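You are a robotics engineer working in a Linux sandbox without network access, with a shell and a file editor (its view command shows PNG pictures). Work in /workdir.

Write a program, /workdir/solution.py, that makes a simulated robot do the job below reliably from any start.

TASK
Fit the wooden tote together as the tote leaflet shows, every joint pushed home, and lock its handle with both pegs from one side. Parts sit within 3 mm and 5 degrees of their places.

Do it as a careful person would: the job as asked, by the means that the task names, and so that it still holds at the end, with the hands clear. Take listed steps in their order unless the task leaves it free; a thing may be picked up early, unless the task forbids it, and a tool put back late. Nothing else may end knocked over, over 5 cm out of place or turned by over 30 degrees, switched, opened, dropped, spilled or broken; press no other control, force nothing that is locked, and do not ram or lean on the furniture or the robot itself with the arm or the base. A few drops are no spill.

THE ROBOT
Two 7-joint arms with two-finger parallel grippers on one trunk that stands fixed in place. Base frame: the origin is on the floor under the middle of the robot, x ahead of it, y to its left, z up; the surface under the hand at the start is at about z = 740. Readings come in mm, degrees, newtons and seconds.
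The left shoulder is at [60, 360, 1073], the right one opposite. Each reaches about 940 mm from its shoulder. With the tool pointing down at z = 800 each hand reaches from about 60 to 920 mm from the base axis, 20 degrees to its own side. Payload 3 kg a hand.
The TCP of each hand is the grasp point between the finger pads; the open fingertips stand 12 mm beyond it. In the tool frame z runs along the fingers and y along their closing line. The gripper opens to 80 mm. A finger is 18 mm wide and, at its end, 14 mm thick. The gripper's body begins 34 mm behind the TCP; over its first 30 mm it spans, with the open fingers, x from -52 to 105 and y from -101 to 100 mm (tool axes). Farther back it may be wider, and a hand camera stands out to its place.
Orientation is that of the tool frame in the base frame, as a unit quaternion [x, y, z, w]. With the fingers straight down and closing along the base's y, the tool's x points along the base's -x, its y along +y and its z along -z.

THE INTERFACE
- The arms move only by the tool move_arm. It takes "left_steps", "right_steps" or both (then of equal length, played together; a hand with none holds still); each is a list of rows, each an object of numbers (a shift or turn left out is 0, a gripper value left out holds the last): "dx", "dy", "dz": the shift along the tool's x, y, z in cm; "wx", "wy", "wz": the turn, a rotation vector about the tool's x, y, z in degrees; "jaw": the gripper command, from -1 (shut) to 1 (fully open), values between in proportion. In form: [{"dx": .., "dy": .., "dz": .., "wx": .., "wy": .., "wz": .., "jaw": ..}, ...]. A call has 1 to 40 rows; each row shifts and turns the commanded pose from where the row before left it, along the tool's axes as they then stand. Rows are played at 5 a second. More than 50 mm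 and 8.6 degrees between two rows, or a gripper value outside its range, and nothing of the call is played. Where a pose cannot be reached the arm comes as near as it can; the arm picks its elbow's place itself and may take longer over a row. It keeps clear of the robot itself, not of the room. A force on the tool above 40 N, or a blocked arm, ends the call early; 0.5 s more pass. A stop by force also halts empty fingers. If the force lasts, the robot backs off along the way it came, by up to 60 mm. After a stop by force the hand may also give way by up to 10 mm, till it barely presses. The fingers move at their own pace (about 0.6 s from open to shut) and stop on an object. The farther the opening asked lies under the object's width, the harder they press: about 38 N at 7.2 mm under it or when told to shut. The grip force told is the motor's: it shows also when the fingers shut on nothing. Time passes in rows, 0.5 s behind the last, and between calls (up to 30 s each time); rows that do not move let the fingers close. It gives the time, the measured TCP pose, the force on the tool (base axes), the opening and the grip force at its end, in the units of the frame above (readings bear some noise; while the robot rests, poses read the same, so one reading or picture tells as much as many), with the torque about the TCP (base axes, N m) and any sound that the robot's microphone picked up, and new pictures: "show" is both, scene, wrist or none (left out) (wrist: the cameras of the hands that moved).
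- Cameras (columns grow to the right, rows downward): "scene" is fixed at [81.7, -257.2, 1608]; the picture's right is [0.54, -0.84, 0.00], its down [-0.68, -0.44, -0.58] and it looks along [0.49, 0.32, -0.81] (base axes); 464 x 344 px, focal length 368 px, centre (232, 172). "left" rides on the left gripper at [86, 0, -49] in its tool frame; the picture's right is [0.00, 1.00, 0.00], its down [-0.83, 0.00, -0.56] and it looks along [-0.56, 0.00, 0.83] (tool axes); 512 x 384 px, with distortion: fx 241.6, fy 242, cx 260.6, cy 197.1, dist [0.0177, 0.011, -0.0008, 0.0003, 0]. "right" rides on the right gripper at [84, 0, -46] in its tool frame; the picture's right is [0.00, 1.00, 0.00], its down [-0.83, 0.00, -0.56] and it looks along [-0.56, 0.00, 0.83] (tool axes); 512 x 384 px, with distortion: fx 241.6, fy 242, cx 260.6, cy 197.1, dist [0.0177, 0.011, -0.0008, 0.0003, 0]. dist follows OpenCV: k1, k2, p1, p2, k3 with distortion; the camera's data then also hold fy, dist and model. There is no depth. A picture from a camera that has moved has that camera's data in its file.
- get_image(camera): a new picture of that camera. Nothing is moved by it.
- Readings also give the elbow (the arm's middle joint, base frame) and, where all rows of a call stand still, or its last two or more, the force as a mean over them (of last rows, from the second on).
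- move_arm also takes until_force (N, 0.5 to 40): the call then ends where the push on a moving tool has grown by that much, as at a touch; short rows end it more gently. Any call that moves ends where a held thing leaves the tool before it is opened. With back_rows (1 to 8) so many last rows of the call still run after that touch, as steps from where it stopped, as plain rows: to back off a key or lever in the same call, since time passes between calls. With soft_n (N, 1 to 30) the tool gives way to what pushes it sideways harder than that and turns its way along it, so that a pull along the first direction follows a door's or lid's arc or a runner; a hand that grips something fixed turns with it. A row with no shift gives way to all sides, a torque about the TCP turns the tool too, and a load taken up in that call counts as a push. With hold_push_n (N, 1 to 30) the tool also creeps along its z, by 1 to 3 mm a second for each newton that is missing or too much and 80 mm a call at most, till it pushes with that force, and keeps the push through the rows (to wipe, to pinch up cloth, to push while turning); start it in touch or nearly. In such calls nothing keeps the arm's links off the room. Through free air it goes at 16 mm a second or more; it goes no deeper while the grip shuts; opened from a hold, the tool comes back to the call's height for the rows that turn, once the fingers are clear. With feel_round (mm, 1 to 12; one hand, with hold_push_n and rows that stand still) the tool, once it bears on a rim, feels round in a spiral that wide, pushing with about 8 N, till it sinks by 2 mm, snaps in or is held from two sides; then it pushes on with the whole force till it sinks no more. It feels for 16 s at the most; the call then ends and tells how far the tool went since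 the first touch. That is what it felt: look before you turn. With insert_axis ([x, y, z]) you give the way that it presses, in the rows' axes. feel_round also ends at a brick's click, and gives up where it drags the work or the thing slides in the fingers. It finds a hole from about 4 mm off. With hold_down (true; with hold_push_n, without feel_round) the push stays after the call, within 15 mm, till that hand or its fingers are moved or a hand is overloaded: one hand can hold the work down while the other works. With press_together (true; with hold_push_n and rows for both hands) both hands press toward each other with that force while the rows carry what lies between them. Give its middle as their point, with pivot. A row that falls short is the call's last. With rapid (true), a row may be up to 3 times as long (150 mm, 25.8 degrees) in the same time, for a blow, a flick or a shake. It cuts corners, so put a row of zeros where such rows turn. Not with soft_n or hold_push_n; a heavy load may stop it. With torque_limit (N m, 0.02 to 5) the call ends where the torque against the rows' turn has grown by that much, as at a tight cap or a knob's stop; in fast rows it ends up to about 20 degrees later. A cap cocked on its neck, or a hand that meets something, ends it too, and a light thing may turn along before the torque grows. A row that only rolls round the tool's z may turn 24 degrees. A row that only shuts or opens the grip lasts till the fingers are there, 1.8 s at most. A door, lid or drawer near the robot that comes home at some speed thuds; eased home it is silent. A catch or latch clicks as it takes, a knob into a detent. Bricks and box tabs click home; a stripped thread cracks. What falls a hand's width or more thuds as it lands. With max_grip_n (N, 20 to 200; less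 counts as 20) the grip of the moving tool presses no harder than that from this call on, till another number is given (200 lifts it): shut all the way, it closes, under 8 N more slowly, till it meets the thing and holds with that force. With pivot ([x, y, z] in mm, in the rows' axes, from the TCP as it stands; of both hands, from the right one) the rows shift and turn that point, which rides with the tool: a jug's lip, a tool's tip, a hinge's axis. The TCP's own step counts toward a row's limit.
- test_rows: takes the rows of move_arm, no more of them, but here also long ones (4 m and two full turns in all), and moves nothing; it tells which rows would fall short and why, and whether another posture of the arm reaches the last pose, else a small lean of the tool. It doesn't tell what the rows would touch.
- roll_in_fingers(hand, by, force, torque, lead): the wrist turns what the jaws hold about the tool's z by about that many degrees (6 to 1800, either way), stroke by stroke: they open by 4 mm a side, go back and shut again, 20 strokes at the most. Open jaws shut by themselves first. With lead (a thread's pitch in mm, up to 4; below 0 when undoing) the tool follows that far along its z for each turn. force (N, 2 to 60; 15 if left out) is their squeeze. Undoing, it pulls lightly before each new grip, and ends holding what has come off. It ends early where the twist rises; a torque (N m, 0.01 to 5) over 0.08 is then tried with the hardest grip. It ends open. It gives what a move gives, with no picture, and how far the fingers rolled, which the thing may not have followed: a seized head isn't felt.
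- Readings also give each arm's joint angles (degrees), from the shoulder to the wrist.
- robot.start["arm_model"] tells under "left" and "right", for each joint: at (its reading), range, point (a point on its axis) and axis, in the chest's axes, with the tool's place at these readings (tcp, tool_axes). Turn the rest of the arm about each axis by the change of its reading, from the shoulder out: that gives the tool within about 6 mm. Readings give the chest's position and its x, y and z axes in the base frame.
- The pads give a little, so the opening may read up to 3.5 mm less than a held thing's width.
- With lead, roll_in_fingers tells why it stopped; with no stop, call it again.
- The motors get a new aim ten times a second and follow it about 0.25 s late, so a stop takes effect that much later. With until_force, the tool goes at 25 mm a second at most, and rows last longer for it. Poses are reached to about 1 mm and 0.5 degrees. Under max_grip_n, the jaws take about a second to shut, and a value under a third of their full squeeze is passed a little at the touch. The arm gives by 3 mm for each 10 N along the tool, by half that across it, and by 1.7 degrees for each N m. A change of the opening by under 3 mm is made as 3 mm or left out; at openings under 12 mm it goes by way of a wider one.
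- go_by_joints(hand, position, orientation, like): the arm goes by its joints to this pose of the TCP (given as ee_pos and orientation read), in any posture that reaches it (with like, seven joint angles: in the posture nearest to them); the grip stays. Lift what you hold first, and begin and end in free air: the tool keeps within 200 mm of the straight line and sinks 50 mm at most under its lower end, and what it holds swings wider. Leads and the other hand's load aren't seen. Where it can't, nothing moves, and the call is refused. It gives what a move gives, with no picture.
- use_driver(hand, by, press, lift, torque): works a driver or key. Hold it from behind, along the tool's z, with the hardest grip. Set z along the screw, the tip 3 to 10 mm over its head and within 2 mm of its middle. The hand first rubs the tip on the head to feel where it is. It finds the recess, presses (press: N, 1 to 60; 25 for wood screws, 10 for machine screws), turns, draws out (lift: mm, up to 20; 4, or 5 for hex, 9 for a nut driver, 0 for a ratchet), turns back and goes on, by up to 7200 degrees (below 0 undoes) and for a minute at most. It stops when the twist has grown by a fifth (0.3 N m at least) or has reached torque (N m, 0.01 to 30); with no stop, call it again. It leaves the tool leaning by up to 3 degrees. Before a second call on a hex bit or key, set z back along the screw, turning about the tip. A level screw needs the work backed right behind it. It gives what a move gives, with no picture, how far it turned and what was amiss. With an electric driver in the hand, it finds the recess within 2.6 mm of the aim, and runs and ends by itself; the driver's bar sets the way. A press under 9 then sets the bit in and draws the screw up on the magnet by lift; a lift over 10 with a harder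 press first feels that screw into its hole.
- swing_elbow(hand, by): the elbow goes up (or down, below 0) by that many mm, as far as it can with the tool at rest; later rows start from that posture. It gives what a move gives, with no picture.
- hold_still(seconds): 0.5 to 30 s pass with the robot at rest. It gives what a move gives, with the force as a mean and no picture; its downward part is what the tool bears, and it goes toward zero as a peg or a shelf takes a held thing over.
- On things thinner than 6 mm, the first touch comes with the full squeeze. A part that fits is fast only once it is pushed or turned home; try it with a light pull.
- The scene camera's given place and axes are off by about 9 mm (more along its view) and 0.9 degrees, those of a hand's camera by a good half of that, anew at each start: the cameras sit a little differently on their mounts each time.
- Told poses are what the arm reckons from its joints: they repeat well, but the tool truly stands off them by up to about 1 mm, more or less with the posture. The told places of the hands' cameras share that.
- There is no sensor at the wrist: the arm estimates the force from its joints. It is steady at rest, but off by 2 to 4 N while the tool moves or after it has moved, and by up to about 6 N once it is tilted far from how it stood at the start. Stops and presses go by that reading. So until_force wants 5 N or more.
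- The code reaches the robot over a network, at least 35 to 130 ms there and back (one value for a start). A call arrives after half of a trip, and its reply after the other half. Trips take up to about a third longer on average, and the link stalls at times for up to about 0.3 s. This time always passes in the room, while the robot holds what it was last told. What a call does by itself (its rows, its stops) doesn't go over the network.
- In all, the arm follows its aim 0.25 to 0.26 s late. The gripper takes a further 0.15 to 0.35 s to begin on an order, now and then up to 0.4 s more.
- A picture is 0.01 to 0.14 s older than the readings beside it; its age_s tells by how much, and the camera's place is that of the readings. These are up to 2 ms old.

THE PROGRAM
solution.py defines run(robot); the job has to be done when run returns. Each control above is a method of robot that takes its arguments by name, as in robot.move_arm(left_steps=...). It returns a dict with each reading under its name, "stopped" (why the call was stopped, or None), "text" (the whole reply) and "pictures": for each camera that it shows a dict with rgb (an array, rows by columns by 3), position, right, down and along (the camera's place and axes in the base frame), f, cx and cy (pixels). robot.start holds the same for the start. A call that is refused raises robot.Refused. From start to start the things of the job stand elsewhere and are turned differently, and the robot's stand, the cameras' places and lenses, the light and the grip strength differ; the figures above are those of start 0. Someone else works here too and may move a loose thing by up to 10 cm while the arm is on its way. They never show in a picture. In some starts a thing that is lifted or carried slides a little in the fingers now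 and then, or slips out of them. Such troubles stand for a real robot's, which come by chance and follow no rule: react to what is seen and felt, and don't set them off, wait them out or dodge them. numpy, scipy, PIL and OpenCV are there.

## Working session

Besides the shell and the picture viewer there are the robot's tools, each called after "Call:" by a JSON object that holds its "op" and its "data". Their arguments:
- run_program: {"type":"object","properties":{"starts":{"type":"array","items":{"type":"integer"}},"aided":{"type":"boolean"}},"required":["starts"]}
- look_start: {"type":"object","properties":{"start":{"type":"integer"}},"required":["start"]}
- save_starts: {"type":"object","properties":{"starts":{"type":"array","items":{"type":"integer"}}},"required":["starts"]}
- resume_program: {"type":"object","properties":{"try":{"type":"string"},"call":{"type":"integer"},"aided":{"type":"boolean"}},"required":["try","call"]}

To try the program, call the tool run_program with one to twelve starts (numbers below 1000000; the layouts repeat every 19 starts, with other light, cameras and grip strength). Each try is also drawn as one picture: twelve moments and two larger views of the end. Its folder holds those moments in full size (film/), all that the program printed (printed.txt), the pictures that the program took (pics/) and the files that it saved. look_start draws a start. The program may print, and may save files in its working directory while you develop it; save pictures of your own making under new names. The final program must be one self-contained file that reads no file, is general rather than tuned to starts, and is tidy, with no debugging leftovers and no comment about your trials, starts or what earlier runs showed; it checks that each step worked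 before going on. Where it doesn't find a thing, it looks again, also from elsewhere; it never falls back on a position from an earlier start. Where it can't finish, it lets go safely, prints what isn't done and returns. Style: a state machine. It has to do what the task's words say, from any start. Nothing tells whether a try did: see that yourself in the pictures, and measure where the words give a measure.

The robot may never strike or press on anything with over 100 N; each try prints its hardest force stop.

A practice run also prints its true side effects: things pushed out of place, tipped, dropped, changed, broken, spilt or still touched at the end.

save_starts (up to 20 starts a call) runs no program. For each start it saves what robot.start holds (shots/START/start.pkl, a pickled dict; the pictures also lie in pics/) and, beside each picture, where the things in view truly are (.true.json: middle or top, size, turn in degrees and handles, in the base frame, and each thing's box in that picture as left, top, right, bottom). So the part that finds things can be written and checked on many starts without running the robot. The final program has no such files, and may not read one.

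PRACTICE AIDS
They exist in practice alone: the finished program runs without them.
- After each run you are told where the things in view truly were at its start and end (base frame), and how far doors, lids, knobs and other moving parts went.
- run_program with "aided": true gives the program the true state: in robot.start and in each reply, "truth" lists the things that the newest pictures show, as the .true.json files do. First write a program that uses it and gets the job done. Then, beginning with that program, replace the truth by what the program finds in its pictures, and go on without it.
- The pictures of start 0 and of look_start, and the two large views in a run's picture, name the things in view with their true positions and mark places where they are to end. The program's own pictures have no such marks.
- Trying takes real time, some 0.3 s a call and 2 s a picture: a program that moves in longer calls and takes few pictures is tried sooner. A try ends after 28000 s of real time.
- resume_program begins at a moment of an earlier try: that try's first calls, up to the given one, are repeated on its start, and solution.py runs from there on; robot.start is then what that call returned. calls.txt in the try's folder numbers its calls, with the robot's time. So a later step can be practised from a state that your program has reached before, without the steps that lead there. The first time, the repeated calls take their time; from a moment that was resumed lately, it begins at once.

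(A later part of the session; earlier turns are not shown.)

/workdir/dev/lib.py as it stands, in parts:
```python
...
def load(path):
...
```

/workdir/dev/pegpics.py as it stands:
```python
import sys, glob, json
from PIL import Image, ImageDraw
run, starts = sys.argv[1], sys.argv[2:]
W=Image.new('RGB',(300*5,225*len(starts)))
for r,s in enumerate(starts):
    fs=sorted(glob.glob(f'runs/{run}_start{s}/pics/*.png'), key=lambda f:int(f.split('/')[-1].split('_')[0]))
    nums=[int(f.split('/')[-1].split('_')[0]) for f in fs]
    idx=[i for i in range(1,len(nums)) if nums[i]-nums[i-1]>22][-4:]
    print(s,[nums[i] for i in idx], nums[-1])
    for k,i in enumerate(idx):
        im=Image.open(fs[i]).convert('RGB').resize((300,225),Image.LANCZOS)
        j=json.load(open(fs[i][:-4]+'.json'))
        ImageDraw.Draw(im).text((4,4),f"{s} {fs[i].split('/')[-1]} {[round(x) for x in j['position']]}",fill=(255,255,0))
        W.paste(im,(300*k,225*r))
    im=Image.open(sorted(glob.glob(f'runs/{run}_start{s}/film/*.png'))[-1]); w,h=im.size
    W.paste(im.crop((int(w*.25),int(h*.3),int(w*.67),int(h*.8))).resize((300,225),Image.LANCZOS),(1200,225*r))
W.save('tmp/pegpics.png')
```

View /workdir/tmp/pegpics.png

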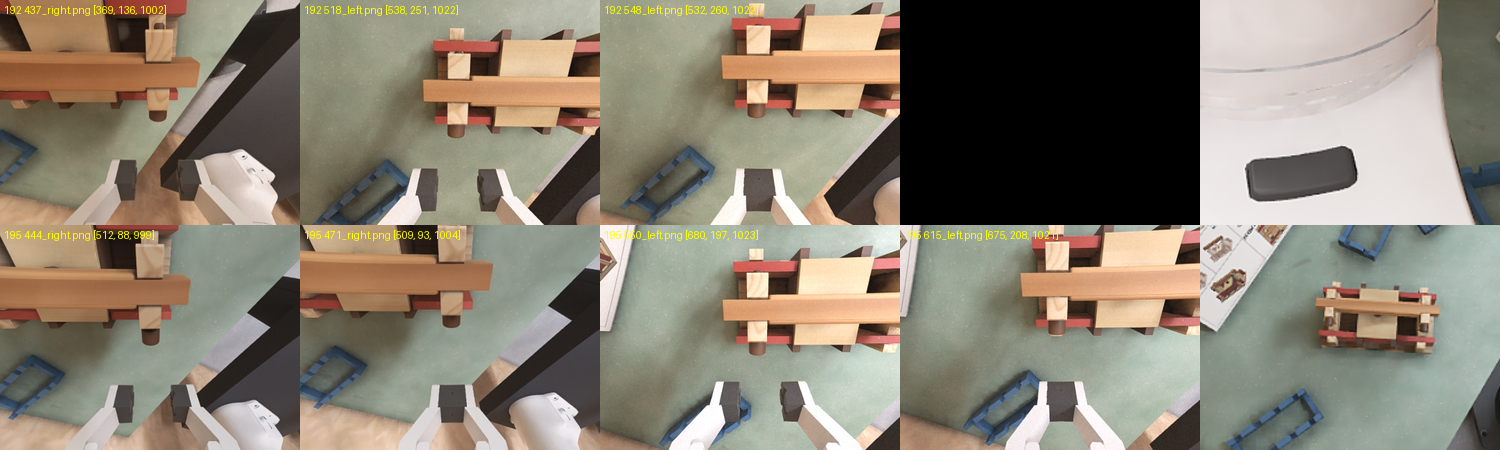

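View /workdir/runs/073_start186/film.png

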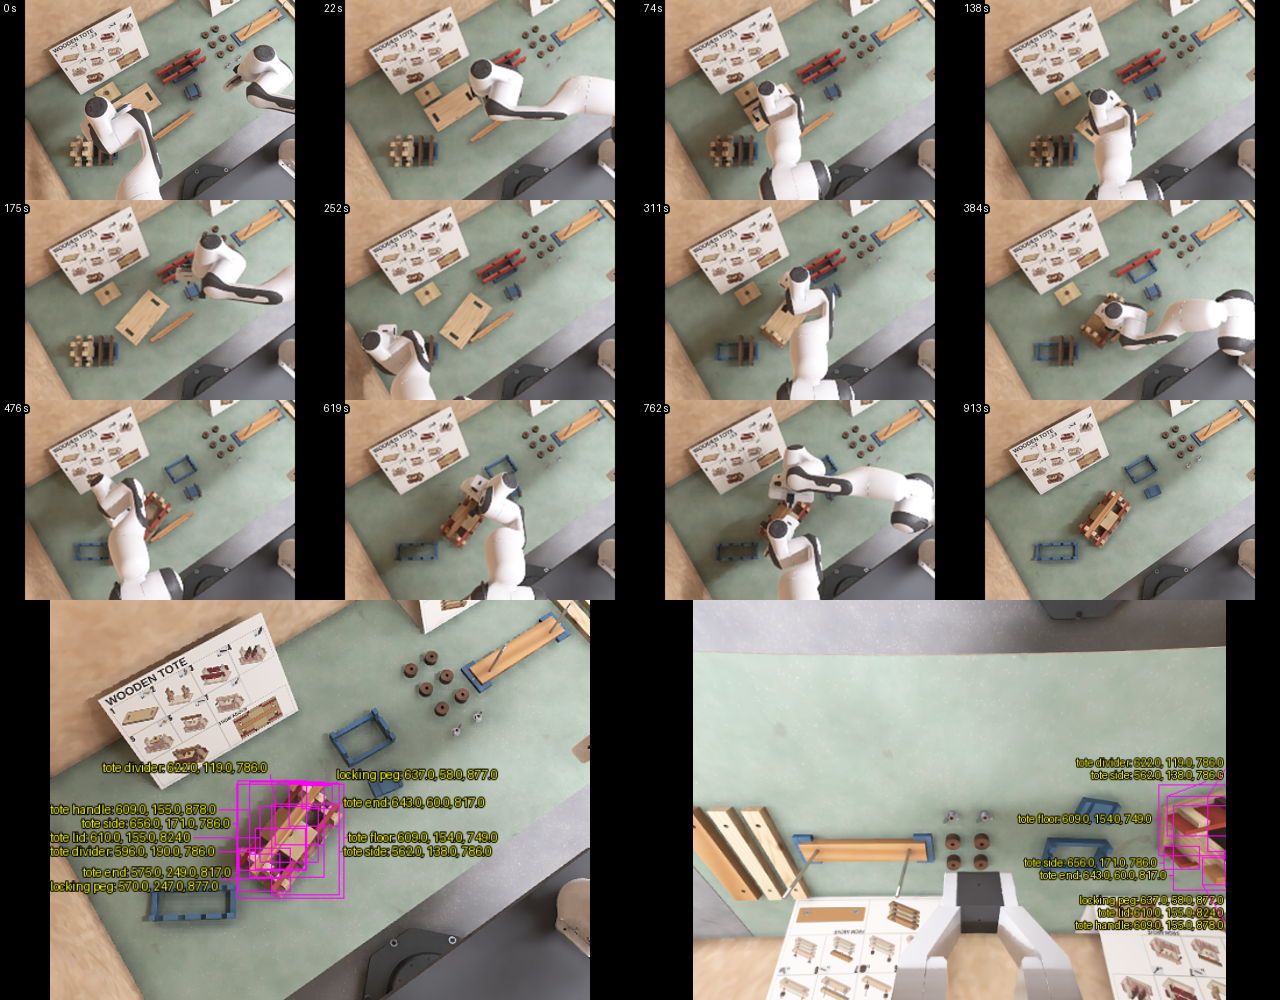

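Call:
{"op": "run_program", "data": {"starts": [2718,31415,48611,77003,104729,215443,333667,420013,555571,648091,760237,999983]}}

```text
start 2718: the program ran to its end; ended at 699 s after 477 calls; force stops 0; side effects: none; picture: runs/074_start2718/film.png
truly, at the start (base frame, mm): tote floor middle [518.0, 208.0, 749.0], turned 64.0 degrees; tote end middle [528.0, 658.0, 819.0], turned 6.0 degrees; tote side middle [645.0, -42.0, 788.0], turned -88.0 degrees; tote divider middle [538.0, 554.0, 788.0], turned 6.0 degrees; locking peg middle [478.0, 4.0, 760.0], turned 88.0 degrees; tote end middle [533.0, 606.0, 819.0], turned 6.0 degrees; tote side middle [697.0, -40.0, 788.0], turned -88.0 degrees; tote divider middle [543.0, 504.0, 788.0], turned 6.0 degrees; locking peg middle [476.0, -45.0, 760.0], turned 88.0 degrees; tote lid middle [749.0, 299.0, 756.0], turned -45.0 degrees; tote handle middle [800.0, -78.0, 755.0], turned 84.0 degrees; wing nut middle [559.0, -280.0, 752.0], turned 110.0 degrees; peg rest middle [480.0, -20.0, 750.0], turned -92.0 degrees; round spacer middle [632.0, -285.0, 750.0], turned 90.0 degrees; wing nut middle [559.0, -355.0, 752.0], turned 110.0 degrees; short board stand middle [671.0, -41.0, 758.0], turned 2.0 degrees
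truly, at the end (base frame, mm): tote floor middle [519.0, 209.0, 749.0], turned 65.0 degrees; tote end middle [563.0, 299.0, 817.0], turned 155.0 degrees; tote side middle [565.0, 187.0, 786.0], turned 65.0 degrees; tote divider middle [536.0, 243.0, 786.0], turned -25.0 degrees; locking peg middle [557.0, 302.0, 877.0], turned 65.0 degrees; tote end middle [477.0, 118.0, 817.0], turned 155.0 degrees; tote side middle [474.0, 230.0, 786.0], turned -115.0 degrees; tote divider middle [503.0, 174.0, 786.0], turned -25.0 degrees; locking peg middle [471.0, 121.0, 877.0], turned 65.0 degrees; tote lid middle [520.0, 208.0, 824.0], turned -115.0 degrees; tote handle middle [520.0, 209.0, 878.0], turned 65.0 degrees

start 31415: the program ran to its end; ended at 778 s after 527 calls; force stops 0; side effects: none; picture: runs/074_start31415/film.png
truly, at the start (base frame, mm): tote floor middle [600.0, 164.0, 749.0], turned 47.0 degrees; tote end middle [646.0, 514.0, 819.0], turned -19.0 degrees; tote side middle [696.0, -153.0, 788.0], turned -91.0 degrees; tote divider middle [612.0, 416.0, 788.0], turned -19.0 degrees; locking peg middle [519.0, -82.0, 760.0], turned 72.0 degrees; tote end middle [629.0, 465.0, 819.0], turned -19.0 degrees; tote side middle [748.0, -154.0, 788.0], turned -91.0 degrees; tote divider middle [595.0, 369.0, 788.0], turned -19.0 degrees; locking peg middle [504.0, -128.0, 760.0], turned 72.0 degrees; tote lid middle [805.0, 346.0, 756.0], turned -5.0 degrees; tote handle middle [818.0, -38.0, 755.0], turned -89.0 degrees; peg rest middle [514.0, -106.0, 750.0], turned -108.0 degrees; wing nut middle [609.0, -430.0, 752.0], turned 110.0 degrees; round spacer middle [682.0, -435.0, 750.0], turned 90.0 degrees; wing nut middle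 [609.0, -505.0, 752.0], turned 110.0 degrees; short board stand middle [722.0, -153.0, 758.0], turned -1.0 degrees
truly, at the end (base frame, mm): tote floor middle [601.0, 164.0, 749.0], turned 47.0 degrees; tote end middle [670.0, 237.0, 817.0], turned 137.0 degrees; tote side middle [565.0, 199.0, 786.0], turned -133.0 degrees; tote divider middle [575.0, 137.0, 786.0], turned -43.0 degrees; locking peg middle [528.0, 95.0, 877.0], turned 47.0 degrees; tote end middle [533.0, 91.0, 817.0], turned 137.0 degrees; tote side middle [638.0, 130.0, 786.0], turned -133.0 degrees; tote divider middle [627.0, 192.0, 786.0], turned 137.0 degrees; locking peg middle [666.0, 241.0, 878.0], turned 47.0 degrees; tote lid middle [600.0, 165.0, 824.0], turned 47.0 degrees; tote handle middle [601.0, 164.0, 878.0], turned -133.0 degrees

start 48611: the program ran to its end; ended at 772 s after 531 calls; force stops 0; side effects: none; picture: runs/074_start48611/film.png
truly, at the start (base frame, mm): tote floor middle [495.0, 185.0, 749.0], turned -5.0 degrees; tote end middle [639.0, 511.0, 819.0], turned 5.0 degrees; tote side middle [641.0, -120.0, 788.0], turned -90.0 degrees; tote divider middle [648.0, 407.0, 788.0], turned 5.0 degrees; locking peg middle [515.0, -43.0, 760.0], turned 70.0 degrees; tote end middle [643.0, 459.0, 819.0], turned 5.0 degrees; tote side middle [693.0, -120.0, 788.0], turned -90.0 degrees; tote divider middle [652.0, 358.0, 788.0], turned 5.0 degrees; locking peg middle [498.0, -89.0, 760.0], turned 70.0 degrees; tote lid middle [757.0, 163.0, 756.0], turned -33.0 degrees; tote handle middle [784.0, -69.0, 755.0], turned 100.0 degrees; long board stand middle [645.0, 434.0, 758.0], turned -85.0 degrees; wing nut middle [559.0,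 -380.0, 752.0], turned 110.0 degrees; round spacer middle [632.0, -385.0, 750.0], turned 90.0 degrees; short board stand middle [667.0, -120.0, 758.0], turned 0.0 degrees; peg rest middle [509.0, -67.0, 750.0], turned -110.0 degrees
truly, at the end (base frame, mm): tote floor middle [497.0, 186.0, 749.0], turned -5.0 degrees; tote end middle [597.0, 178.0, 817.0], turned 85.0 degrees; tote side middle [501.0, 235.0, 786.0], turned 175.0 degrees; tote divider middle [535.0, 182.0, 786.0], turned -95.0 degrees; locking peg middle [597.0, 172.0, 877.0], turned 175.0 degrees; tote end middle [397.0, 194.0, 817.0], turned -95.0 degrees; tote side middle [493.0, 136.0, 786.0], turned 175.0 degrees; tote divider middle [459.0, 188.0, 786.0], turned -95.0 degrees; locking peg middle [397.0, 188.0, 877.0], turned 175.0 degrees; tote lid middle [497.0, 186.0, 824.0], turned -5.0 degrees; tote handle middle [498.0, 186.0, 878.0], turned -5.0 degrees; wing nut middle [559.0, -455.0, 752.0], turned 110.0 degrees; wing nut middle [559.0, -380.0, 752.0], turned 110.0 degrees

start 77003: the program ran to its end; ended at 720 s after 505 calls; force stops 0; side effects: none; picture: runs/074_start77003/film.png
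truly, at the start (base frame, mm): tote floor middle [700.0, 171.0, 749.0], turned -90.0 degrees; tote end middle [648.0, 501.0, 819.0], turned -33.0 degrees; tote side middle [705.0, -153.0, 788.0], turned -93.0 degrees; tote divider middle [592.0, 414.0, 788.0], turned -33.0 degrees; locking peg middle [597.0, -108.0, 760.0], turned 79.0 degrees; tote end middle [620.0, 457.0, 819.0], turned -33.0 degrees; tote side middle [757.0, -156.0, 788.0], turned -93.0 degrees; tote divider middle [565.0, 372.0, 788.0], turned -33.0 degrees; locking peg middle [588.0, -156.0, 760.0], turned 79.0 degrees; tote lid middle [832.0, 240.0, 756.0], turned 0.0 degrees; tote handle middle [503.0, 61.0, 755.0], turned -88.0 degrees; long board stand middle [607.0, 436.0, 758.0], turned -123.0 degrees; peg rest middle [595.0, -133.0, 750.0], turned -101.0 degrees; wing nut middle [609.0, -380.0, 752.0], turned 110.0 degrees; short board stand middle [731.0, -155.0, 758.0], turned -3.0 degrees; round spacer middle [682.0, -385.0, 750.0], turned 90.0 degrees
truly, at the end (base frame, mm): tote floor middle [653.0, 143.0, 749.0], turned -90.0 degrees; tote end middle [654.0, 243.0, 817.0], turned 180.0 degrees; tote side middle [703.0, 142.0, 786.0], turned -90.0 degrees; tote divider middle [653.0, 104.0, 786.0], turned 0.0 degrees; locking peg middle [647.0, 43.0, 877.0], turned 90.0 degrees; tote end middle [653.0, 43.0, 817.0], turned 180.0 degrees; tote side middle [603.0, 143.0, 786.0], turned -90.0 degrees; tote divider middle [653.0, 180.0, 786.0], turned 180.0 degrees; locking peg middle [648.0, 243.0, 877.0], turned 90.0 degrees; tote lid middle [654.0, 142.0, 824.0], turned 90.0 degrees; tote handle middle [654.0, 143.0, 878.0], turned -90.0 degrees

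start 104729: the program ran to its end; ended at 805 s after 540 calls; force stops 0; side effects: none; picture: runs/074_start104729/film.png
truly, at the start (base frame, mm): tote floor middle [518.0, 209.0, 749.0], turned 64.0 degrees; tote end middle [528.0, 658.0, 819.0], turned 6.0 degrees; tote side middle [645.0, -41.0, 788.0], turned -88.0 degrees; tote divider middle [538.0, 554.0, 788.0], turned 6.0 degrees; locking peg middle [478.0, 4.0, 760.0], turned 88.0 degrees; tote end middle [533.0, 606.0, 819.0], turned 6.0 degrees; tote side middle [697.0, -39.0, 788.0], turned -88.0 degrees; tote divider middle [543.0, 505.0, 788.0], turned 6.0 degrees; locking peg middle [476.0, -44.0, 760.0], turned 88.0 degrees; tote lid middle [749.0, 299.0, 756.0], turned -45.0 degrees; tote handle middle [800.0, -78.0, 755.0], turned 84.0 degrees; wing nut middle [559.0, -280.0, 752.0], turned 110.0 degrees; round spacer middle [632.0, -285.0, 750.0], turned 90.0 degrees; short board stand middle [671.0, -40.0, 758.0], turned 2.0 degrees; round spacer middle [702.0, -285.0, 750.0], turned 90.0 degrees; peg rest middle [480.0, -20.0, 750.0], turned -92.0 degrees
truly, at the end (base frame, mm): tote floor middle [520.0, 208.0, 749.0], turned 64.0 degrees; tote end middle [565.0, 298.0, 817.0], turned 154.0 degrees; tote side middle [565.0, 186.0, 786.0], turned -116.0 degrees; tote divider middle [504.0, 174.0, 786.0], turned -26.0 degrees; locking peg middle [560.0, 301.0, 877.0], turned 64.0 degrees; tote end middle [476.0, 118.0, 817.0], turned -26.0 degrees; tote side middle [475.0, 230.0, 786.0], turned -116.0 degrees; tote divider middle [537.0, 243.0, 786.0], turned -26.0 degrees; locking peg middle [471.0, 121.0, 877.0], turned 64.0 degrees; tote lid middle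 [520.0, 208.0, 824.0], turned -116.0 degrees; tote handle middle [521.0, 209.0, 878.0], turned 64.0 degrees
Trouble: the lid slipped out of the fingers.

start 215443: the program ran to its end; ended at 820 s after 539 calls; force stops 0; side effects: none; picture: runs/074_start215443/film.png
truly, at the start (base frame, mm): tote floor middle [439.0, 216.0, 749.0], turned 27.0 degrees; tote end middle [607.0, 652.0, 819.0], turned -21.0 degrees; tote side middle [644.0, -5.0, 788.0], turned -88.0 degrees; tote divider middle [570.0, 555.0, 788.0], turned -21.0 degrees; locking peg middle [496.0, 10.0, 760.0], turned 74.0 degrees; tote end middle [588.0, 603.0, 819.0], turned -21.0 degrees; tote side middle [696.0, -3.0, 788.0], turned -88.0 degrees; tote divider middle [552.0, 508.0, 788.0], turned -21.0 degrees; locking peg middle [482.0, -37.0, 760.0], turned 74.0 degrees; tote lid middle [735.0, 364.0, 756.0], turned -27.0 degrees; tote handle middle [761.0, 24.0, 755.0], turned -93.0 degrees; peg rest middle [492.0, -15.0, 750.0], turned -106.0 degrees; wing nut middle [559.0, -280.0, 752.0], turned 110.0 degrees; round spacer middle [632.0, -285.0, 750.0], turned 90.0 degrees; short board stand middle [670.0, -4.0, 758.0], turned 2.0 degrees; wing nut middle [559.0, -355.0, 752.0], turned 110.0 degrees
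truly, at the end (base frame, mm): tote floor middle [440.0, 216.0, 749.0], turned 28.0 degrees; tote end middle [352.0, 169.0, 817.0], turned 118.0 degrees; tote side middle [416.0, 260.0, 786.0], turned 28.0 degrees; tote divider middle [473.0, 234.0, 786.0], turned -62.0 degrees; locking peg middle [349.0, 175.0, 878.0], turned 28.0 degrees; tote end middle [529.0, 263.0, 817.0], turned 118.0 degrees; tote side middle [463.0, 172.0, 786.0], turned 28.0 degrees; tote divider middle [406.0, 198.0, 786.0], turned -62.0 degrees; locking peg middle [526.0, 269.0, 877.0], turned 28.0 degrees; tote lid middle [439.0, 215.0, 824.0], turned -152.0 degrees; tote handle middle [441.0, 216.0, 878.0], turned 28.0 degrees
Trouble: the arm did not finish its swing.

start 333667: the program ran to its end; ended at 779 s after 522 calls; force stops 0; side effects: none; picture: runs/074_start333667/film.png
truly, at the start (base frame, mm): tote floor middle [600.0, 164.0, 749.0], turned 47.0 degrees; tote end middle [646.0, 514.0, 819.0], turned -19.0 degrees; tote side middle [696.0, -153.0, 788.0], turned -91.0 degrees; tote divider middle [612.0, 416.0, 788.0], turned -19.0 degrees; locking peg middle [519.0, -82.0, 760.0], turned 72.0 degrees; tote end middle [629.0, 465.0, 819.0], turned -19.0 degrees; tote side middle [748.0, -154.0, 788.0], turned -91.0 degrees; tote divider middle [595.0, 369.0, 788.0], turned -19.0 degrees; locking peg middle [504.0, -128.0, 760.0], turned 72.0 degrees; tote lid middle [805.0, 346.0, 756.0], turned -5.0 degrees; tote handle middle [818.0, -38.0, 755.0], turned -89.0 degrees; peg rest middle [514.0, -106.0, 750.0], turned -108.0 degrees; short board stand middle [722.0, -153.0, 758.0], turned -1.0 degrees; wing nut middle [609.0, -430.0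, 752.0], turned 110.0 degrees; long board stand middle [620.0, 441.0, 758.0], turned -109.0 degrees; round spacer middle [682.0, -435.0, 750.0], turned 90.0 degrees
truly, at the end (base frame, mm): tote floor middle [602.0, 164.0, 749.0], turned 46.0 degrees; tote end middle [671.0, 237.0, 817.0], turned 136.0 degrees; tote side middle [638.0, 130.0, 786.0], turned -134.0 degrees; tote divider middle [576.0, 137.0, 786.0], turned -44.0 degrees; locking peg middle [529.0, 96.0, 877.0], turned 46.0 degrees; tote end middle [533.0, 91.0, 817.0], turned 136.0 degrees; tote side middle [566.0, 199.0, 786.0], turned -134.0 degrees; tote divider middle [628.0, 192.0, 786.0], turned 136.0 degrees; locking peg middle [666.0, 241.0, 877.0], turned 47.0 degrees; tote lid middle [601.0, 164.0, 824.0], turned -133.0 degrees; tote handle middle [603.0, 164.0, 878.0], turned -134.0 degrees

start 420013: the program ran to its end; ended at 726 s after 513 calls; force stops 0; side effects: none; picture: runs/074_start420013/film.png
truly, at the start (base frame, mm): tote floor middle [546.0, 217.0, 749.0], turned -164.0 degrees; tote end middle [604.0, 528.0, 819.0], turned 2.0 degrees; tote side middle [654.0, -130.0, 788.0], turned -89.0 degrees; tote divider middle [608.0, 424.0, 788.0], turned 2.0 degrees; locking peg middle [543.0, -86.0, 760.0], turned 86.0 degrees; tote end middle [606.0, 476.0, 819.0], turned 2.0 degrees; tote side middle [706.0, -129.0, 788.0], turned -89.0 degrees; tote divider middle [610.0, 374.0, 788.0], turned 2.0 degrees; locking peg middle [540.0, -134.0, 760.0], turned 86.0 degrees; tote lid middle [779.0, 329.0, 756.0], turned 1.0 degrees; tote handle middle [790.0, -4.0, 755.0], turned -96.0 degrees; peg rest middle [544.0, -110.0, 750.0],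 turned -94.0 degrees; short board stand middle [680.0, -129.0, 758.0], turned 1.0 degrees; wing nut middle [559.0, -380.0, 752.0], turned 110.0 degrees; long board stand middle [607.0, 451.0, 758.0], turned -88.0 degrees; round spacer middle [632.0, -385.0, 750.0], turned 90.0 degrees
truly, at the end (base frame, mm): tote floor middle [547.0, 217.0, 749.0], turned -163.0 degrees; tote end middle [643.0, 246.0, 817.0], turned 107.0 degrees; tote side middle [533.0, 265.0, 786.0], turned -163.0 degrees; tote divider middle [583.0, 228.0, 786.0], turned -73.0 degrees; locking peg middle [453.0, 183.0, 878.0], turned -163.0 degrees; tote end middle [451.0, 189.0, 817.0], turned -73.0 degrees; tote side middle [562.0, 169.0, 786.0], turned -163.0 degrees; tote divider middle [511.0, 206.0, 786.0], turned -73.0 degrees; locking peg middle [645.0, 240.0, 878.0], turned -164.0 degrees; tote lid middle [547.0, 216.0, 824.0], turned 17.0 degrees; tote handle middle [548.0, 218.0, 878.0], turned -163.0 degrees; wing nut middle [559.0, -455.0, 752.0], turned 110.0 degrees; wing nut middle [559.0, -380.0, 752.0], turned 110.0 degrees

start 555571: the program ran to its end; ended at 758 s after 531 calls; force stops 0; side effects: none; picture: runs/074_start555571/film.png
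truly, at the start (base frame, mm): tote floor middle [624.0, 83.0, 749.0], turned -89.0 degrees; tote end middle [609.0, 436.0, 819.0], turned 26.0 degrees; tote side middle [700.0, -224.0, 788.0], turned -112.0 degrees; tote divider middle [654.0, 343.0, 788.0], turned 26.0 degrees; locking peg middle [519.0, -197.0, 760.0], turned 97.0 degrees; tote end middle [631.0, 389.0, 819.0], turned 26.0 degrees; tote side middle [748.0, -243.0, 788.0], turned -112.0 degrees; tote divider middle [676.0, 298.0, 788.0], turned 26.0 degrees; locking peg middle [525.0, -246.0, 760.0], turned 97.0 degrees; tote lid middle [774.0, 142.0, 756.0], turned -17.0 degrees; tote handle middle [444.0, 66.0, 755.0], turned -70.0 degrees; peg rest middle [525.0, -221.0, 750.0], turned -83.0 degrees; wing nut middle [559.0, -480.0, 752.0], turned 110.0 degrees; round spacer middle [632.0, -485.0, 750.0], turned 90.0 degrees; short board stand middle [724.0, -233.0, 758.0], turned -22.0 degrees; round spacer middle [702.0, -485.0, 750.0], turned 90.0 degrees
truly, at the end (base frame, mm): tote floor middle [629.0, 83.0, 749.0], turned -88.0 degrees; tote end middle [634.0, -17.0, 817.0], turned 2.0 degrees; tote side middle [679.0, 85.0, 786.0], turned -88.0 degrees; tote divider middle [628.0, 121.0, 786.0], turned 2.0 degrees; locking peg middle [628.0, -17.0, 877.0], turned 92.0 degrees; tote end middle [626.0, 183.0, 817.0], turned 2.0 degrees; tote side middle [580.0, 81.0, 786.0], turned -88.0 degrees; tote divider middle [631.0, 45.0, 786.0], turned -178.0 degrees; locking peg middle [620.0, 183.0, 877.0], turned 92.0 degrees; tote lid middle [629.0, 83.0, 824.0], turned 92.0 degrees; tote handle middle [630.0, 84.0, 878.0], turned -88.0 degrees

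start 648091: the program ran to its end; ended at 881 s after 594 calls; force stops 0; side effects: none; picture: runs/074_start648091/film.png
truly, at the start (base frame, mm): tote floor middle [518.0, 208.0, 749.0], turned 64.0 degrees; tote end middle [528.0, 658.0, 819.0], turned 6.0 degrees; tote side middle [645.0, -42.0, 788.0], turned -88.0 degrees; tote divider middle [538.0, 554.0, 788.0], turned 6.0 degrees; locking peg middle [478.0, 4.0, 760.0], turned 88.0 degrees; tote end middle [533.0, 606.0, 819.0], turned 6.0 degrees; tote side middle [697.0, -40.0, 788.0], turned -88.0 degrees; tote divider middle [543.0, 504.0, 788.0], turned 6.0 degrees; locking peg middle [476.0, -45.0, 760.0], turned 88.0 degrees; tote lid middle [749.0, 299.0, 756.0], turned -45.0 degrees; tote handle middle [800.0, -78.0, 755.0], turned 84.0 degrees; peg rest middle [480.0, -20.0, 750.0], turned -92.0 degrees; wing nut middle [559.0, -280.0, 752.0], turned 110.0 degrees; round spacer middle [632.0, -285.0, 750.0], turned 90.0 degrees; short board stand middle [671.0, -41.0, 758.0], turned 2.0 degrees; wing nut middle [559.0, -355.0, 752.0], turned 110.0 degrees
truly, at the end (base frame, mm): tote floor middle [518.0, 208.0, 749.0], turned 64.0 degrees; tote end middle [563.0, 298.0, 817.0], turned 154.0 degrees; tote side middle [473.0, 230.0, 786.0], turned 64.0 degrees; tote divider middle [535.0, 242.0, 786.0], turned -26.0 degrees; locking peg middle [557.0, 300.0, 877.0], turned 64.0 degrees; tote end middle [474.0, 118.0, 817.0], turned -26.0 degrees; tote side middle [563.0, 186.0, 786.0], turned -116.0 degrees; tote divider middle [501.0, 173.0, 786.0], turned -26.0 degrees; locking peg middle [469.0, 121.0, 877.0], turned 63.0 degrees; tote lid middle [518.0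, 208.0, 824.0], turned -116.0 degrees; tote handle middle [518.0, 207.0, 878.0], turned 64.0 degrees
Trouble: the handle caught on a fork.
Trouble: the fingers did not get round the peg.

start 760237: the program ran to its end; ended at 768 s after 548 calls; force stops 0; side effects: none; picture: runs/074_start760237/film.png
truly, at the start (base frame, mm): tote floor middle [495.0, 185.0, 749.0], turned -5.0 degrees; tote end middle [639.0, 511.0, 819.0], turned 5.0 degrees; tote side middle [641.0, -120.0, 788.0], turned -90.0 degrees; tote divider middle [647.0, 408.0, 788.0], turned 5.0 degrees; locking peg middle [515.0, -43.0, 760.0], turned 70.0 degrees; tote end middle [643.0, 460.0, 819.0], turned 5.0 degrees; tote side middle [693.0, -120.0, 788.0], turned -90.0 degrees; tote divider middle [652.0, 358.0, 788.0], turned 5.0 degrees; locking peg middle [498.0, -89.0, 760.0], turned 70.0 degrees; tote lid middle [757.0, 163.0, 756.0], turned -33.0 degrees; tote handle middle [784.0, -69.0, 755.0], turned 100.0 degrees; round spacer middle [632.0, -385.0, 750.0], turned 90.0 degrees; round spacer middle [702.0, -385.0, 750.0], turned 90.0 degrees; wing nut middle [559.0, -380.0, 752.0], turned 110.0 degrees; short board stand middle [667.0, -120.0, 758.0], turned 0.0 degrees; round spacer middle [772.0, -385.0, 750.0], turned 90.0 degrees
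truly, at the end (base frame, mm): tote floor middle [497.0, 186.0, 749.0], turned -5.0 degrees; tote end middle [597.0, 177.0, 817.0], turned 85.0 degrees; tote side middle [493.0, 136.0, 786.0], turned -5.0 degrees; tote divider middle [459.0, 189.0, 786.0], turned -95.0 degrees; locking peg middle [398.0, 188.0, 877.0], turned 175.0 degrees; tote end middle [398.0, 195.0, 817.0], turned -95.0 degrees; tote side middle [502.0, 236.0, 786.0], turned 175.0 degrees; tote divider middle [535.0, 182.0, 786.0], turned -95.0 degrees; locking peg middle [597.0, 171.0, 877.0], turned 175.0 degrees; tote lid middle [497.0, 186.0, 824.0], turned -5.0 degrees; tote handle middle [498.0, 186.0, 878.0], turned -5.0 degrees; wing nut middle [559.0, -455.0, 752.0], turned 110.0 degrees; wing nut middle [559.0, -380.0, 752.0], turned 110.0 degrees

start 999983: the program ran to its end; ended at 724 s after 506 calls; force stops 0; side effects: none; picture: runs/074_start999983/film.png
truly, at the start (base frame, mm): tote floor middle [529.0, 172.0, 749.0], turned -146.0 degrees; tote end middle [646.0, 535.0, 819.0], turned 18.0 degrees; tote side middle [652.0, -161.0, 788.0], turned -96.0 degrees; tote divider middle [678.0, 436.0, 788.0], turned 18.0 degrees; locking peg middle [566.0, -158.0, 760.0], turned 72.0 degrees; tote end middle [662.0, 486.0, 819.0], turned 18.0 degrees; tote side middle [704.0, -167.0, 788.0], turned -96.0 degrees; tote divider middle [693.0, 388.0, 788.0], turned 18.0 degrees; locking peg middle [551.0, -205.0, 760.0], turned 72.0 degrees; tote lid middle [761.0, 211.0, 756.0], turned -13.0 degrees; tote handle middle [792.0, -25.0, 755.0], turned -85.0 degrees; wing nut middle [559.0, -380.0, 752.0], turned 110.0 degrees; peg rest middle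 [562.0, -183.0, 750.0], turned -108.0 degrees; wing nut middle [559.0, -455.0, 752.0], turned 110.0 degrees; round spacer middle [632.0, -385.0, 750.0], turned 90.0 degrees; round spacer middle [632.0, -455.0, 750.0], turned 90.0 degrees
truly, at the end (base frame, mm): tote floor middle [530.0, 171.0, 749.0], turned -146.0 degrees; tote end middle [447.0, 116.0, 817.0], turned -56.0 degrees; tote side middle [503.0, 213.0, 786.0], turned -146.0 degrees; tote divider middle [562.0, 192.0, 786.0], turned -56.0 degrees; tote end middle [614.0, 227.0, 817.0], turned 124.0 degrees; tote side middle [558.0, 130.0, 786.0], turned -146.0 degrees; tote divider middle [499.0, 150.0, 786.0], turned -56.0 degrees; locking peg middle [610.0, 231.0, 877.0], turned 34.0 degrees; tote lid middle [531.0, 171.0, 825.0], turned 34.0 degrees; tote handle middle [530.0, 171.0, 878.0], turned 34.0 degrees; wing nut middle [559.0, -455.0, 752.0], turned 110.0 degrees; wing nut middle [559.0, -380.0, 752.0], turned 110.0 degrees
```

```bash
cd /workdir && python dev/pegpics.py 074 999983 648091; cmp solution.py runs/074_start999983/solution.py && echo same; grep -c . runs/074_start215443/calls.txt; grep -v "move_arm$\|go_by_joints$" runs/074_start215443/calls.txt | head; python - <<'E'
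import json,glob
rows=[]
for f in sorted(glob.glob('/workdir/runs/074_start215443/pics/*_*.json')):
    d=json.load(open(f)); rows.append((f.split('/')[-1][:-5],[round(x) for x in d['position']]))
print(rows)
E
```

```text
999983 [440, 521, 552] 552
648091 [484, 510, 643] 643
same
539
[('000_left', [392, 256, 1107]), ('000_right', [445, -146, 1118]), ('000_scene', [405, 150, 1832]), ('006_left', [515, 200, 1133]), ('009_left', [509, 347, 1113]), ('013_left', [575, 242, 1087]), ('019_right', [545, -81, 1133]), ('023_right', [571, -28, 1085]), ('027_right', [496, -59, 1099]), ('034_left', [620, 684, 1011]), ('036_left', [621, 683, 1012]), ('038_left', [621, 683, 957]), ('045_left', [620, 683, 1011]), ('050_left', [453, 222, 992]), ('053_left', [453, 222, 948]), ('057_left', [453, 222, 948]), ('064_left', [452, 222, 939]), ('074_left', [453, 222, 989]), ('079_left', [574, 563, 988]), ('081_left', [574, 562, 987]), ('084_left', [575, 564, 932]), ('090_left', [575, 563, 988]), ('095_left', [437, 214, 967]), ('098_left', [436, 214, 924]), ('105_left', [436, 212, 915]), ('109_left', [436, 212, 915]), ('118_left', [437, 213, 965]), ('125_right', [699, -90, 1006]), ('127_right', [698, -92, 941]), ('130_right', [698, -91, 887]), ('135_right', [698, -92, 941]), ('140_right', [576, 229, 960]), ('143_right', [540, 210, 917]), ('147_right', [541, 211, 917]), ('162_right', [540, 210, 920]), ('167_right', [647, -92, 1007]), ('169_right', [646, -92, 940]), ('171_right', [646, -92, 886]), ('177_right', [646, -92, 940]), ('182_right', [530, 317, 961]), ('185_right', [494, 299, 917]), ('188_right', [491, 300, 918]), ('199_right', [490, 299, 881]), ('202_right', [490, 299, 882]), ('206_right', [491, 300, 882]), ('209_right', [490, 299, 881]), ('212_right', [490, 300, 882]), ('215_right', [489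, 299, 882]), ('226_right', [492, 300, 921]), ('233_left', [549, 510, 1053]), ('235_left', [548, 509, 991]), ('237_left', [551, 512, 936]), ('243_left', [550, 511, 992]), ('247_left', [404, 202, 1012]), ('250_left', [405, 202, 968]), ('253_left', [405, 201, 968]), ('265_left', [405, 202, 983]), ('270_left', [571, 555, 1056]), ('272_left', [571, 554, 994]), ('274_left', [568, 558, 940]), ('280_left', [570, 553, 995]), ('285_left', [472, 237, 1013]), ('288_left', [474, 236, 969]), ('300_left', [474, 236, 981]), ('304_left', [655, 338, 1006]), ('306_left', [655, 338, 908]), ('308_left', [656, 338, 852]), ('313_left', [656, 338, 907]), ('324_left', [520, 202, 1134]), ('327_left', [511, 351, 1114]), ('331_left', [579, 240, 1088]), ('336_right', [546, -81, 1138]), ('339_right', [571, -30, 1091]), ('342_right', [496, -59, 1103]), ('348_left', [538, 212, 980]), ('352_left', [771, 248, 1023]), ('355_left', [699, 48, 980]), ('360_left', [654, 250, 1006]), ('362_left', [654, 250, 907]), ('364_left', [654, 249, 851]), ('369_left', [654, 250, 906]), ('373_left', [415, 133, 945]), ('377_left', [415, 133, 902]), ('388_left', [416, 132, 954]), ('392_left', [768, 110, 1006]), ('394_left', [767, 109, 902]), ('396_left', [767, 110, 846]), ('402_left', [766, 110, 902]), ('406_left', [299, 215, 1019]), ('409_left', [365, 175, 976]), ('422_left', [364, 176, 952]), ('428_left', [365, 176, 1004]), ('433_right', [543, -5, 1006]), ('435_right', [543, -4, 899]), ('438_right', [544, -4, 846]), ('443_right', [544, -4, 899]), ('447_right', [346, 176, 979]), ('458_right', [346, 176, 979]), ('462_right', [336, 196, 928]), ('465_right', [338, 197, 928]), ('505_right', [370, 137, 998]), ('510_left', [514, -46, 1029]), ('512_left', [513, -47, 919]), ('514_left', [513, -46, 867]), ('520_left', [512, -46, 922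]), ('524_left', [518, 286, 998]), ('540_left', [517, 285, 998]), ('544_left', [508, 303, 948]), ('547_left', [508, 306, 950]), ('587_left', [538, 249, 1020])]
```

View /workdir/tmp/pegpics.png

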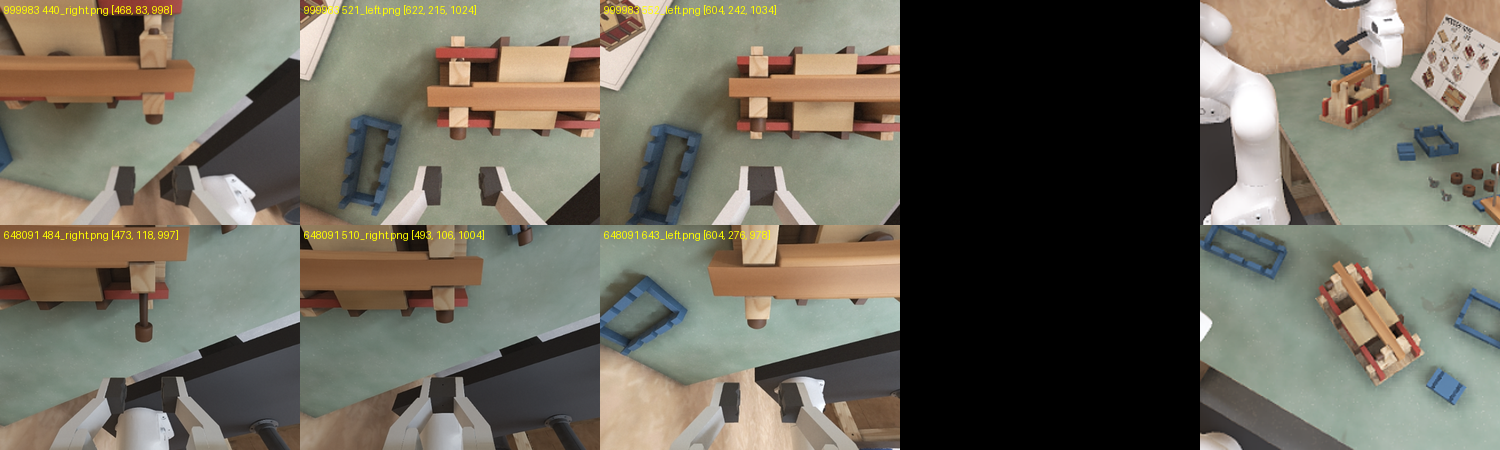

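View /workdir/runs/074_start215443/film.png

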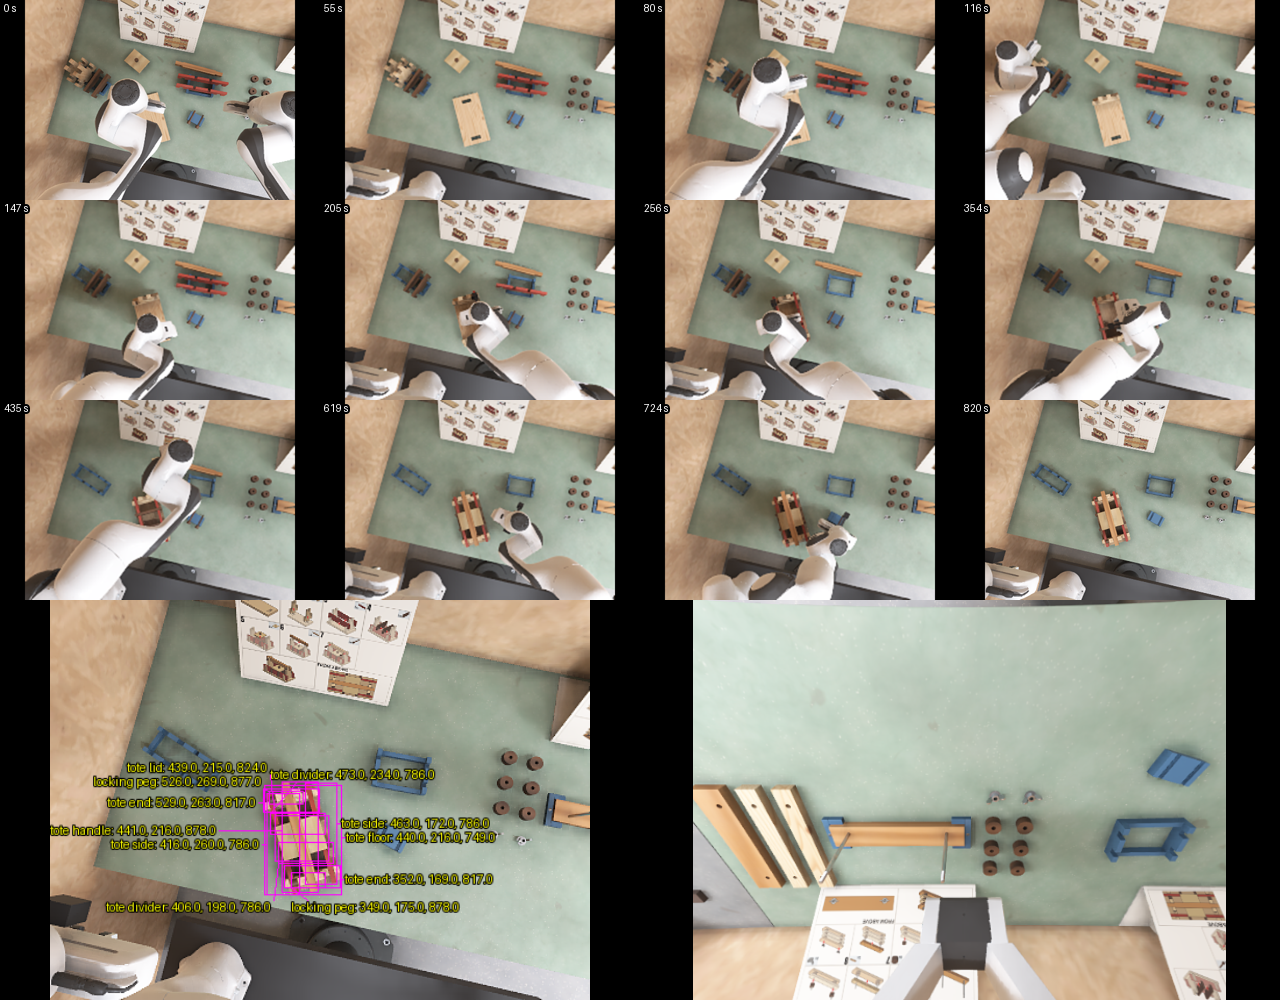

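```bash
cd /workdir && python - <<'E'
import cv2,numpy as np
ims=[cv2.imread(f'runs/074_start215443/pics/{n}.png') for n in ('313_left','324_left','362_left')]
cv2.imwrite('tmp/m.png',np.hstack(ims))
E
python dev/lint.py solution.py 140; grep -n -i "open(\|pickle\|truth\|import os\|debug\|trial\|TODO\|log(\|snapshot\|print(" solution.py; grep -n "#" solution.py | grep -v "^[0-9]*:\s*# ---" | cut -c1-150; tail -22 solution.py; for s in runs/073_* runs/074_*; do sed "s|^|$(basename $s): |" $s/printed.txt; done
```

```text
281:        red, green, blue = cv2.split(np.log(cv2.blur(self.rgb, (2, 2)).astype(np.float32) + 4))
667:            trial = places + steps[:, :3], turns * Rotation.from_rotvec(steps[:, 3:] / (self.shape.bounds[1] - middle)[[2, 0, 0]])
668:            better = (found := worth(*trial)) > worths
669:            places[better], turns[better], worths[better] = trial[0][better], trial[1][better], found[better]
1578:                print(f"Trouble: {trouble}.")
1582:            print("Not fitted: " + ", ".join(part.kind for part in self.loose()) + ".")
85:DOWN = turn(Y, 180)     # fingers down, closing along y, the camera looking along +x
246:PAINTS = {      # tints (see View.tints), less that of the table
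356:    for aside in (-8, 8) if thing.holder else ():       # on a face that is seen edge-on, one edge would be taken for another
434:                slope -= runs * (slope * runs).sum(1, keepdims=True)        # an edge tells nothing of a shift along itself
526:WORKTOP = (280, 1000, -460, 860)        # the searched area: x from, to, y from, to
527:LOOKS = {       # what a paint may be taken for
885:AMPLE = 14.0        # a clearance beyond which more is no better
932:        self.failed = collections.Counter()     # how often each grip has gone wrong
1052:GRABS = {       # for a part that has fallen over; it then has to be passed to the other hand
1062:SEATS = {       # in the floor's frame
1070:TRAVEL = {"end": 17, "side": 56, "divider": 56, "lid": 6, "handle": 30, "peg": 64}      # from first touch to home
1071:LEADS = {"end": -17 * Z, "side": 14 * Z, "divider": 14 * Z, "lid": -6 * Z, "handle": -15 * Z, "peg": 64 * X}   # what goes in first
1072:NO_WAY = 100.0      # the cost of what can't be done
1368:COMFORT = 10.0      # the cost up to which a move is easy enough
1370:PERCHES = sorted(itertools.product((0, 30, 60, 120, 180, 240, -50), (0, -35, 35), (0, 70)),     # inward, aside and up
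1510:SIGHTS = [      # what each camera looks at, in a first and a second round: target, distance, bearing, slope
1516:PATIENCE = 10       # how many troubles the job may meet before it is given up
1517:STIFFNESS = 2.1     # of the arm, N/mm
1518:SEAT, HOLD = 11, 28         # N: to push a board home, and to hold the tote down
1519:PUSH, CATCH = 7, 4.8        # N: to push a peg home, and what tells that it has caught
1521:# how far a thing may be from where it is expected, in mm and degrees
1532:# offsets along and across a joint that are tried in turn where a part lands on an edge
1541:LAP = [(56, 6, ACROSS), (28, -6, ALONG)]    # first into the slots, a little to one end; then along them till the notches meet
1542:STAGES = {      # where edges meet on the way in: distance from home, shift along the joint before it, offsets to try
1545:FORKING = [     # the handle's way into its forks; see tipped()
1568:        self.tote = self.room.things[:1]        # the floor and what is fitted on it
1744:        self.part = steps[self.troubles % len(steps)][0]        # each gets a closer look in turn
2079:                if catch == TRAVEL[kind]:       # it hangs free here, so any miss of its aim is the arm's own
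2195:                with contextlib.suppress(Trouble):      # the other arm may have to go first
            arm.line(shift(*self.axes()[:, 2] * (TRAVEL[part.kind] + 20 - shortfall(part.kind, part.place(), self.home()))) @ arm.aim, 6)
        for arm in (self.other(self.arm), self.arm):
            if not parked(arm):
                arm.line(shift(*70 * way_out(arm.aim)) @ arm.aim, 10)
                with contextlib.suppress(Trouble):      # the other arm may have to go first
                    self.park(arm)
        return self.carry_on()

    def carry_on(self):
        """After a trouble: look at everything anew, or else give up."""
        if self.troubles < PATIENCE:
            return self.search if self.surveyed else self.survey
        return self.set_down if any(arm.load for arm in self.arms) else self.finish

    def finish(self):
        for arm in self.arms:
            self.park(arm)


def run(robot):
    job = Job(robot)
    job.run(job.survey)
073_start186: Trouble: the floor did not follow the fingers.
073_start187: Trouble: the divider slipped out of the fingers.
073_start194: Trouble: the lid is not where it was.
073_start195: Trouble: the peg is not seen in its joint.
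074_start104729: Trouble: the lid slipped out of the fingers.
074_start215443: Trouble: the arm did not finish its swing.
074_start648091: Trouble: the handle caught on a fork.
074_start648091: Trouble: the fingers did not get round the peg.
```

View /workdir/tmp/m.png

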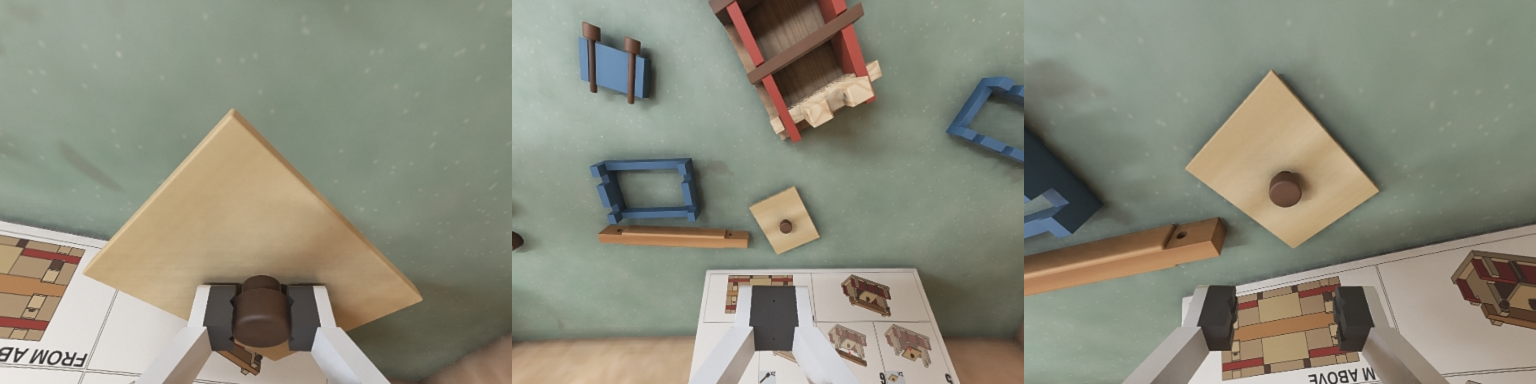

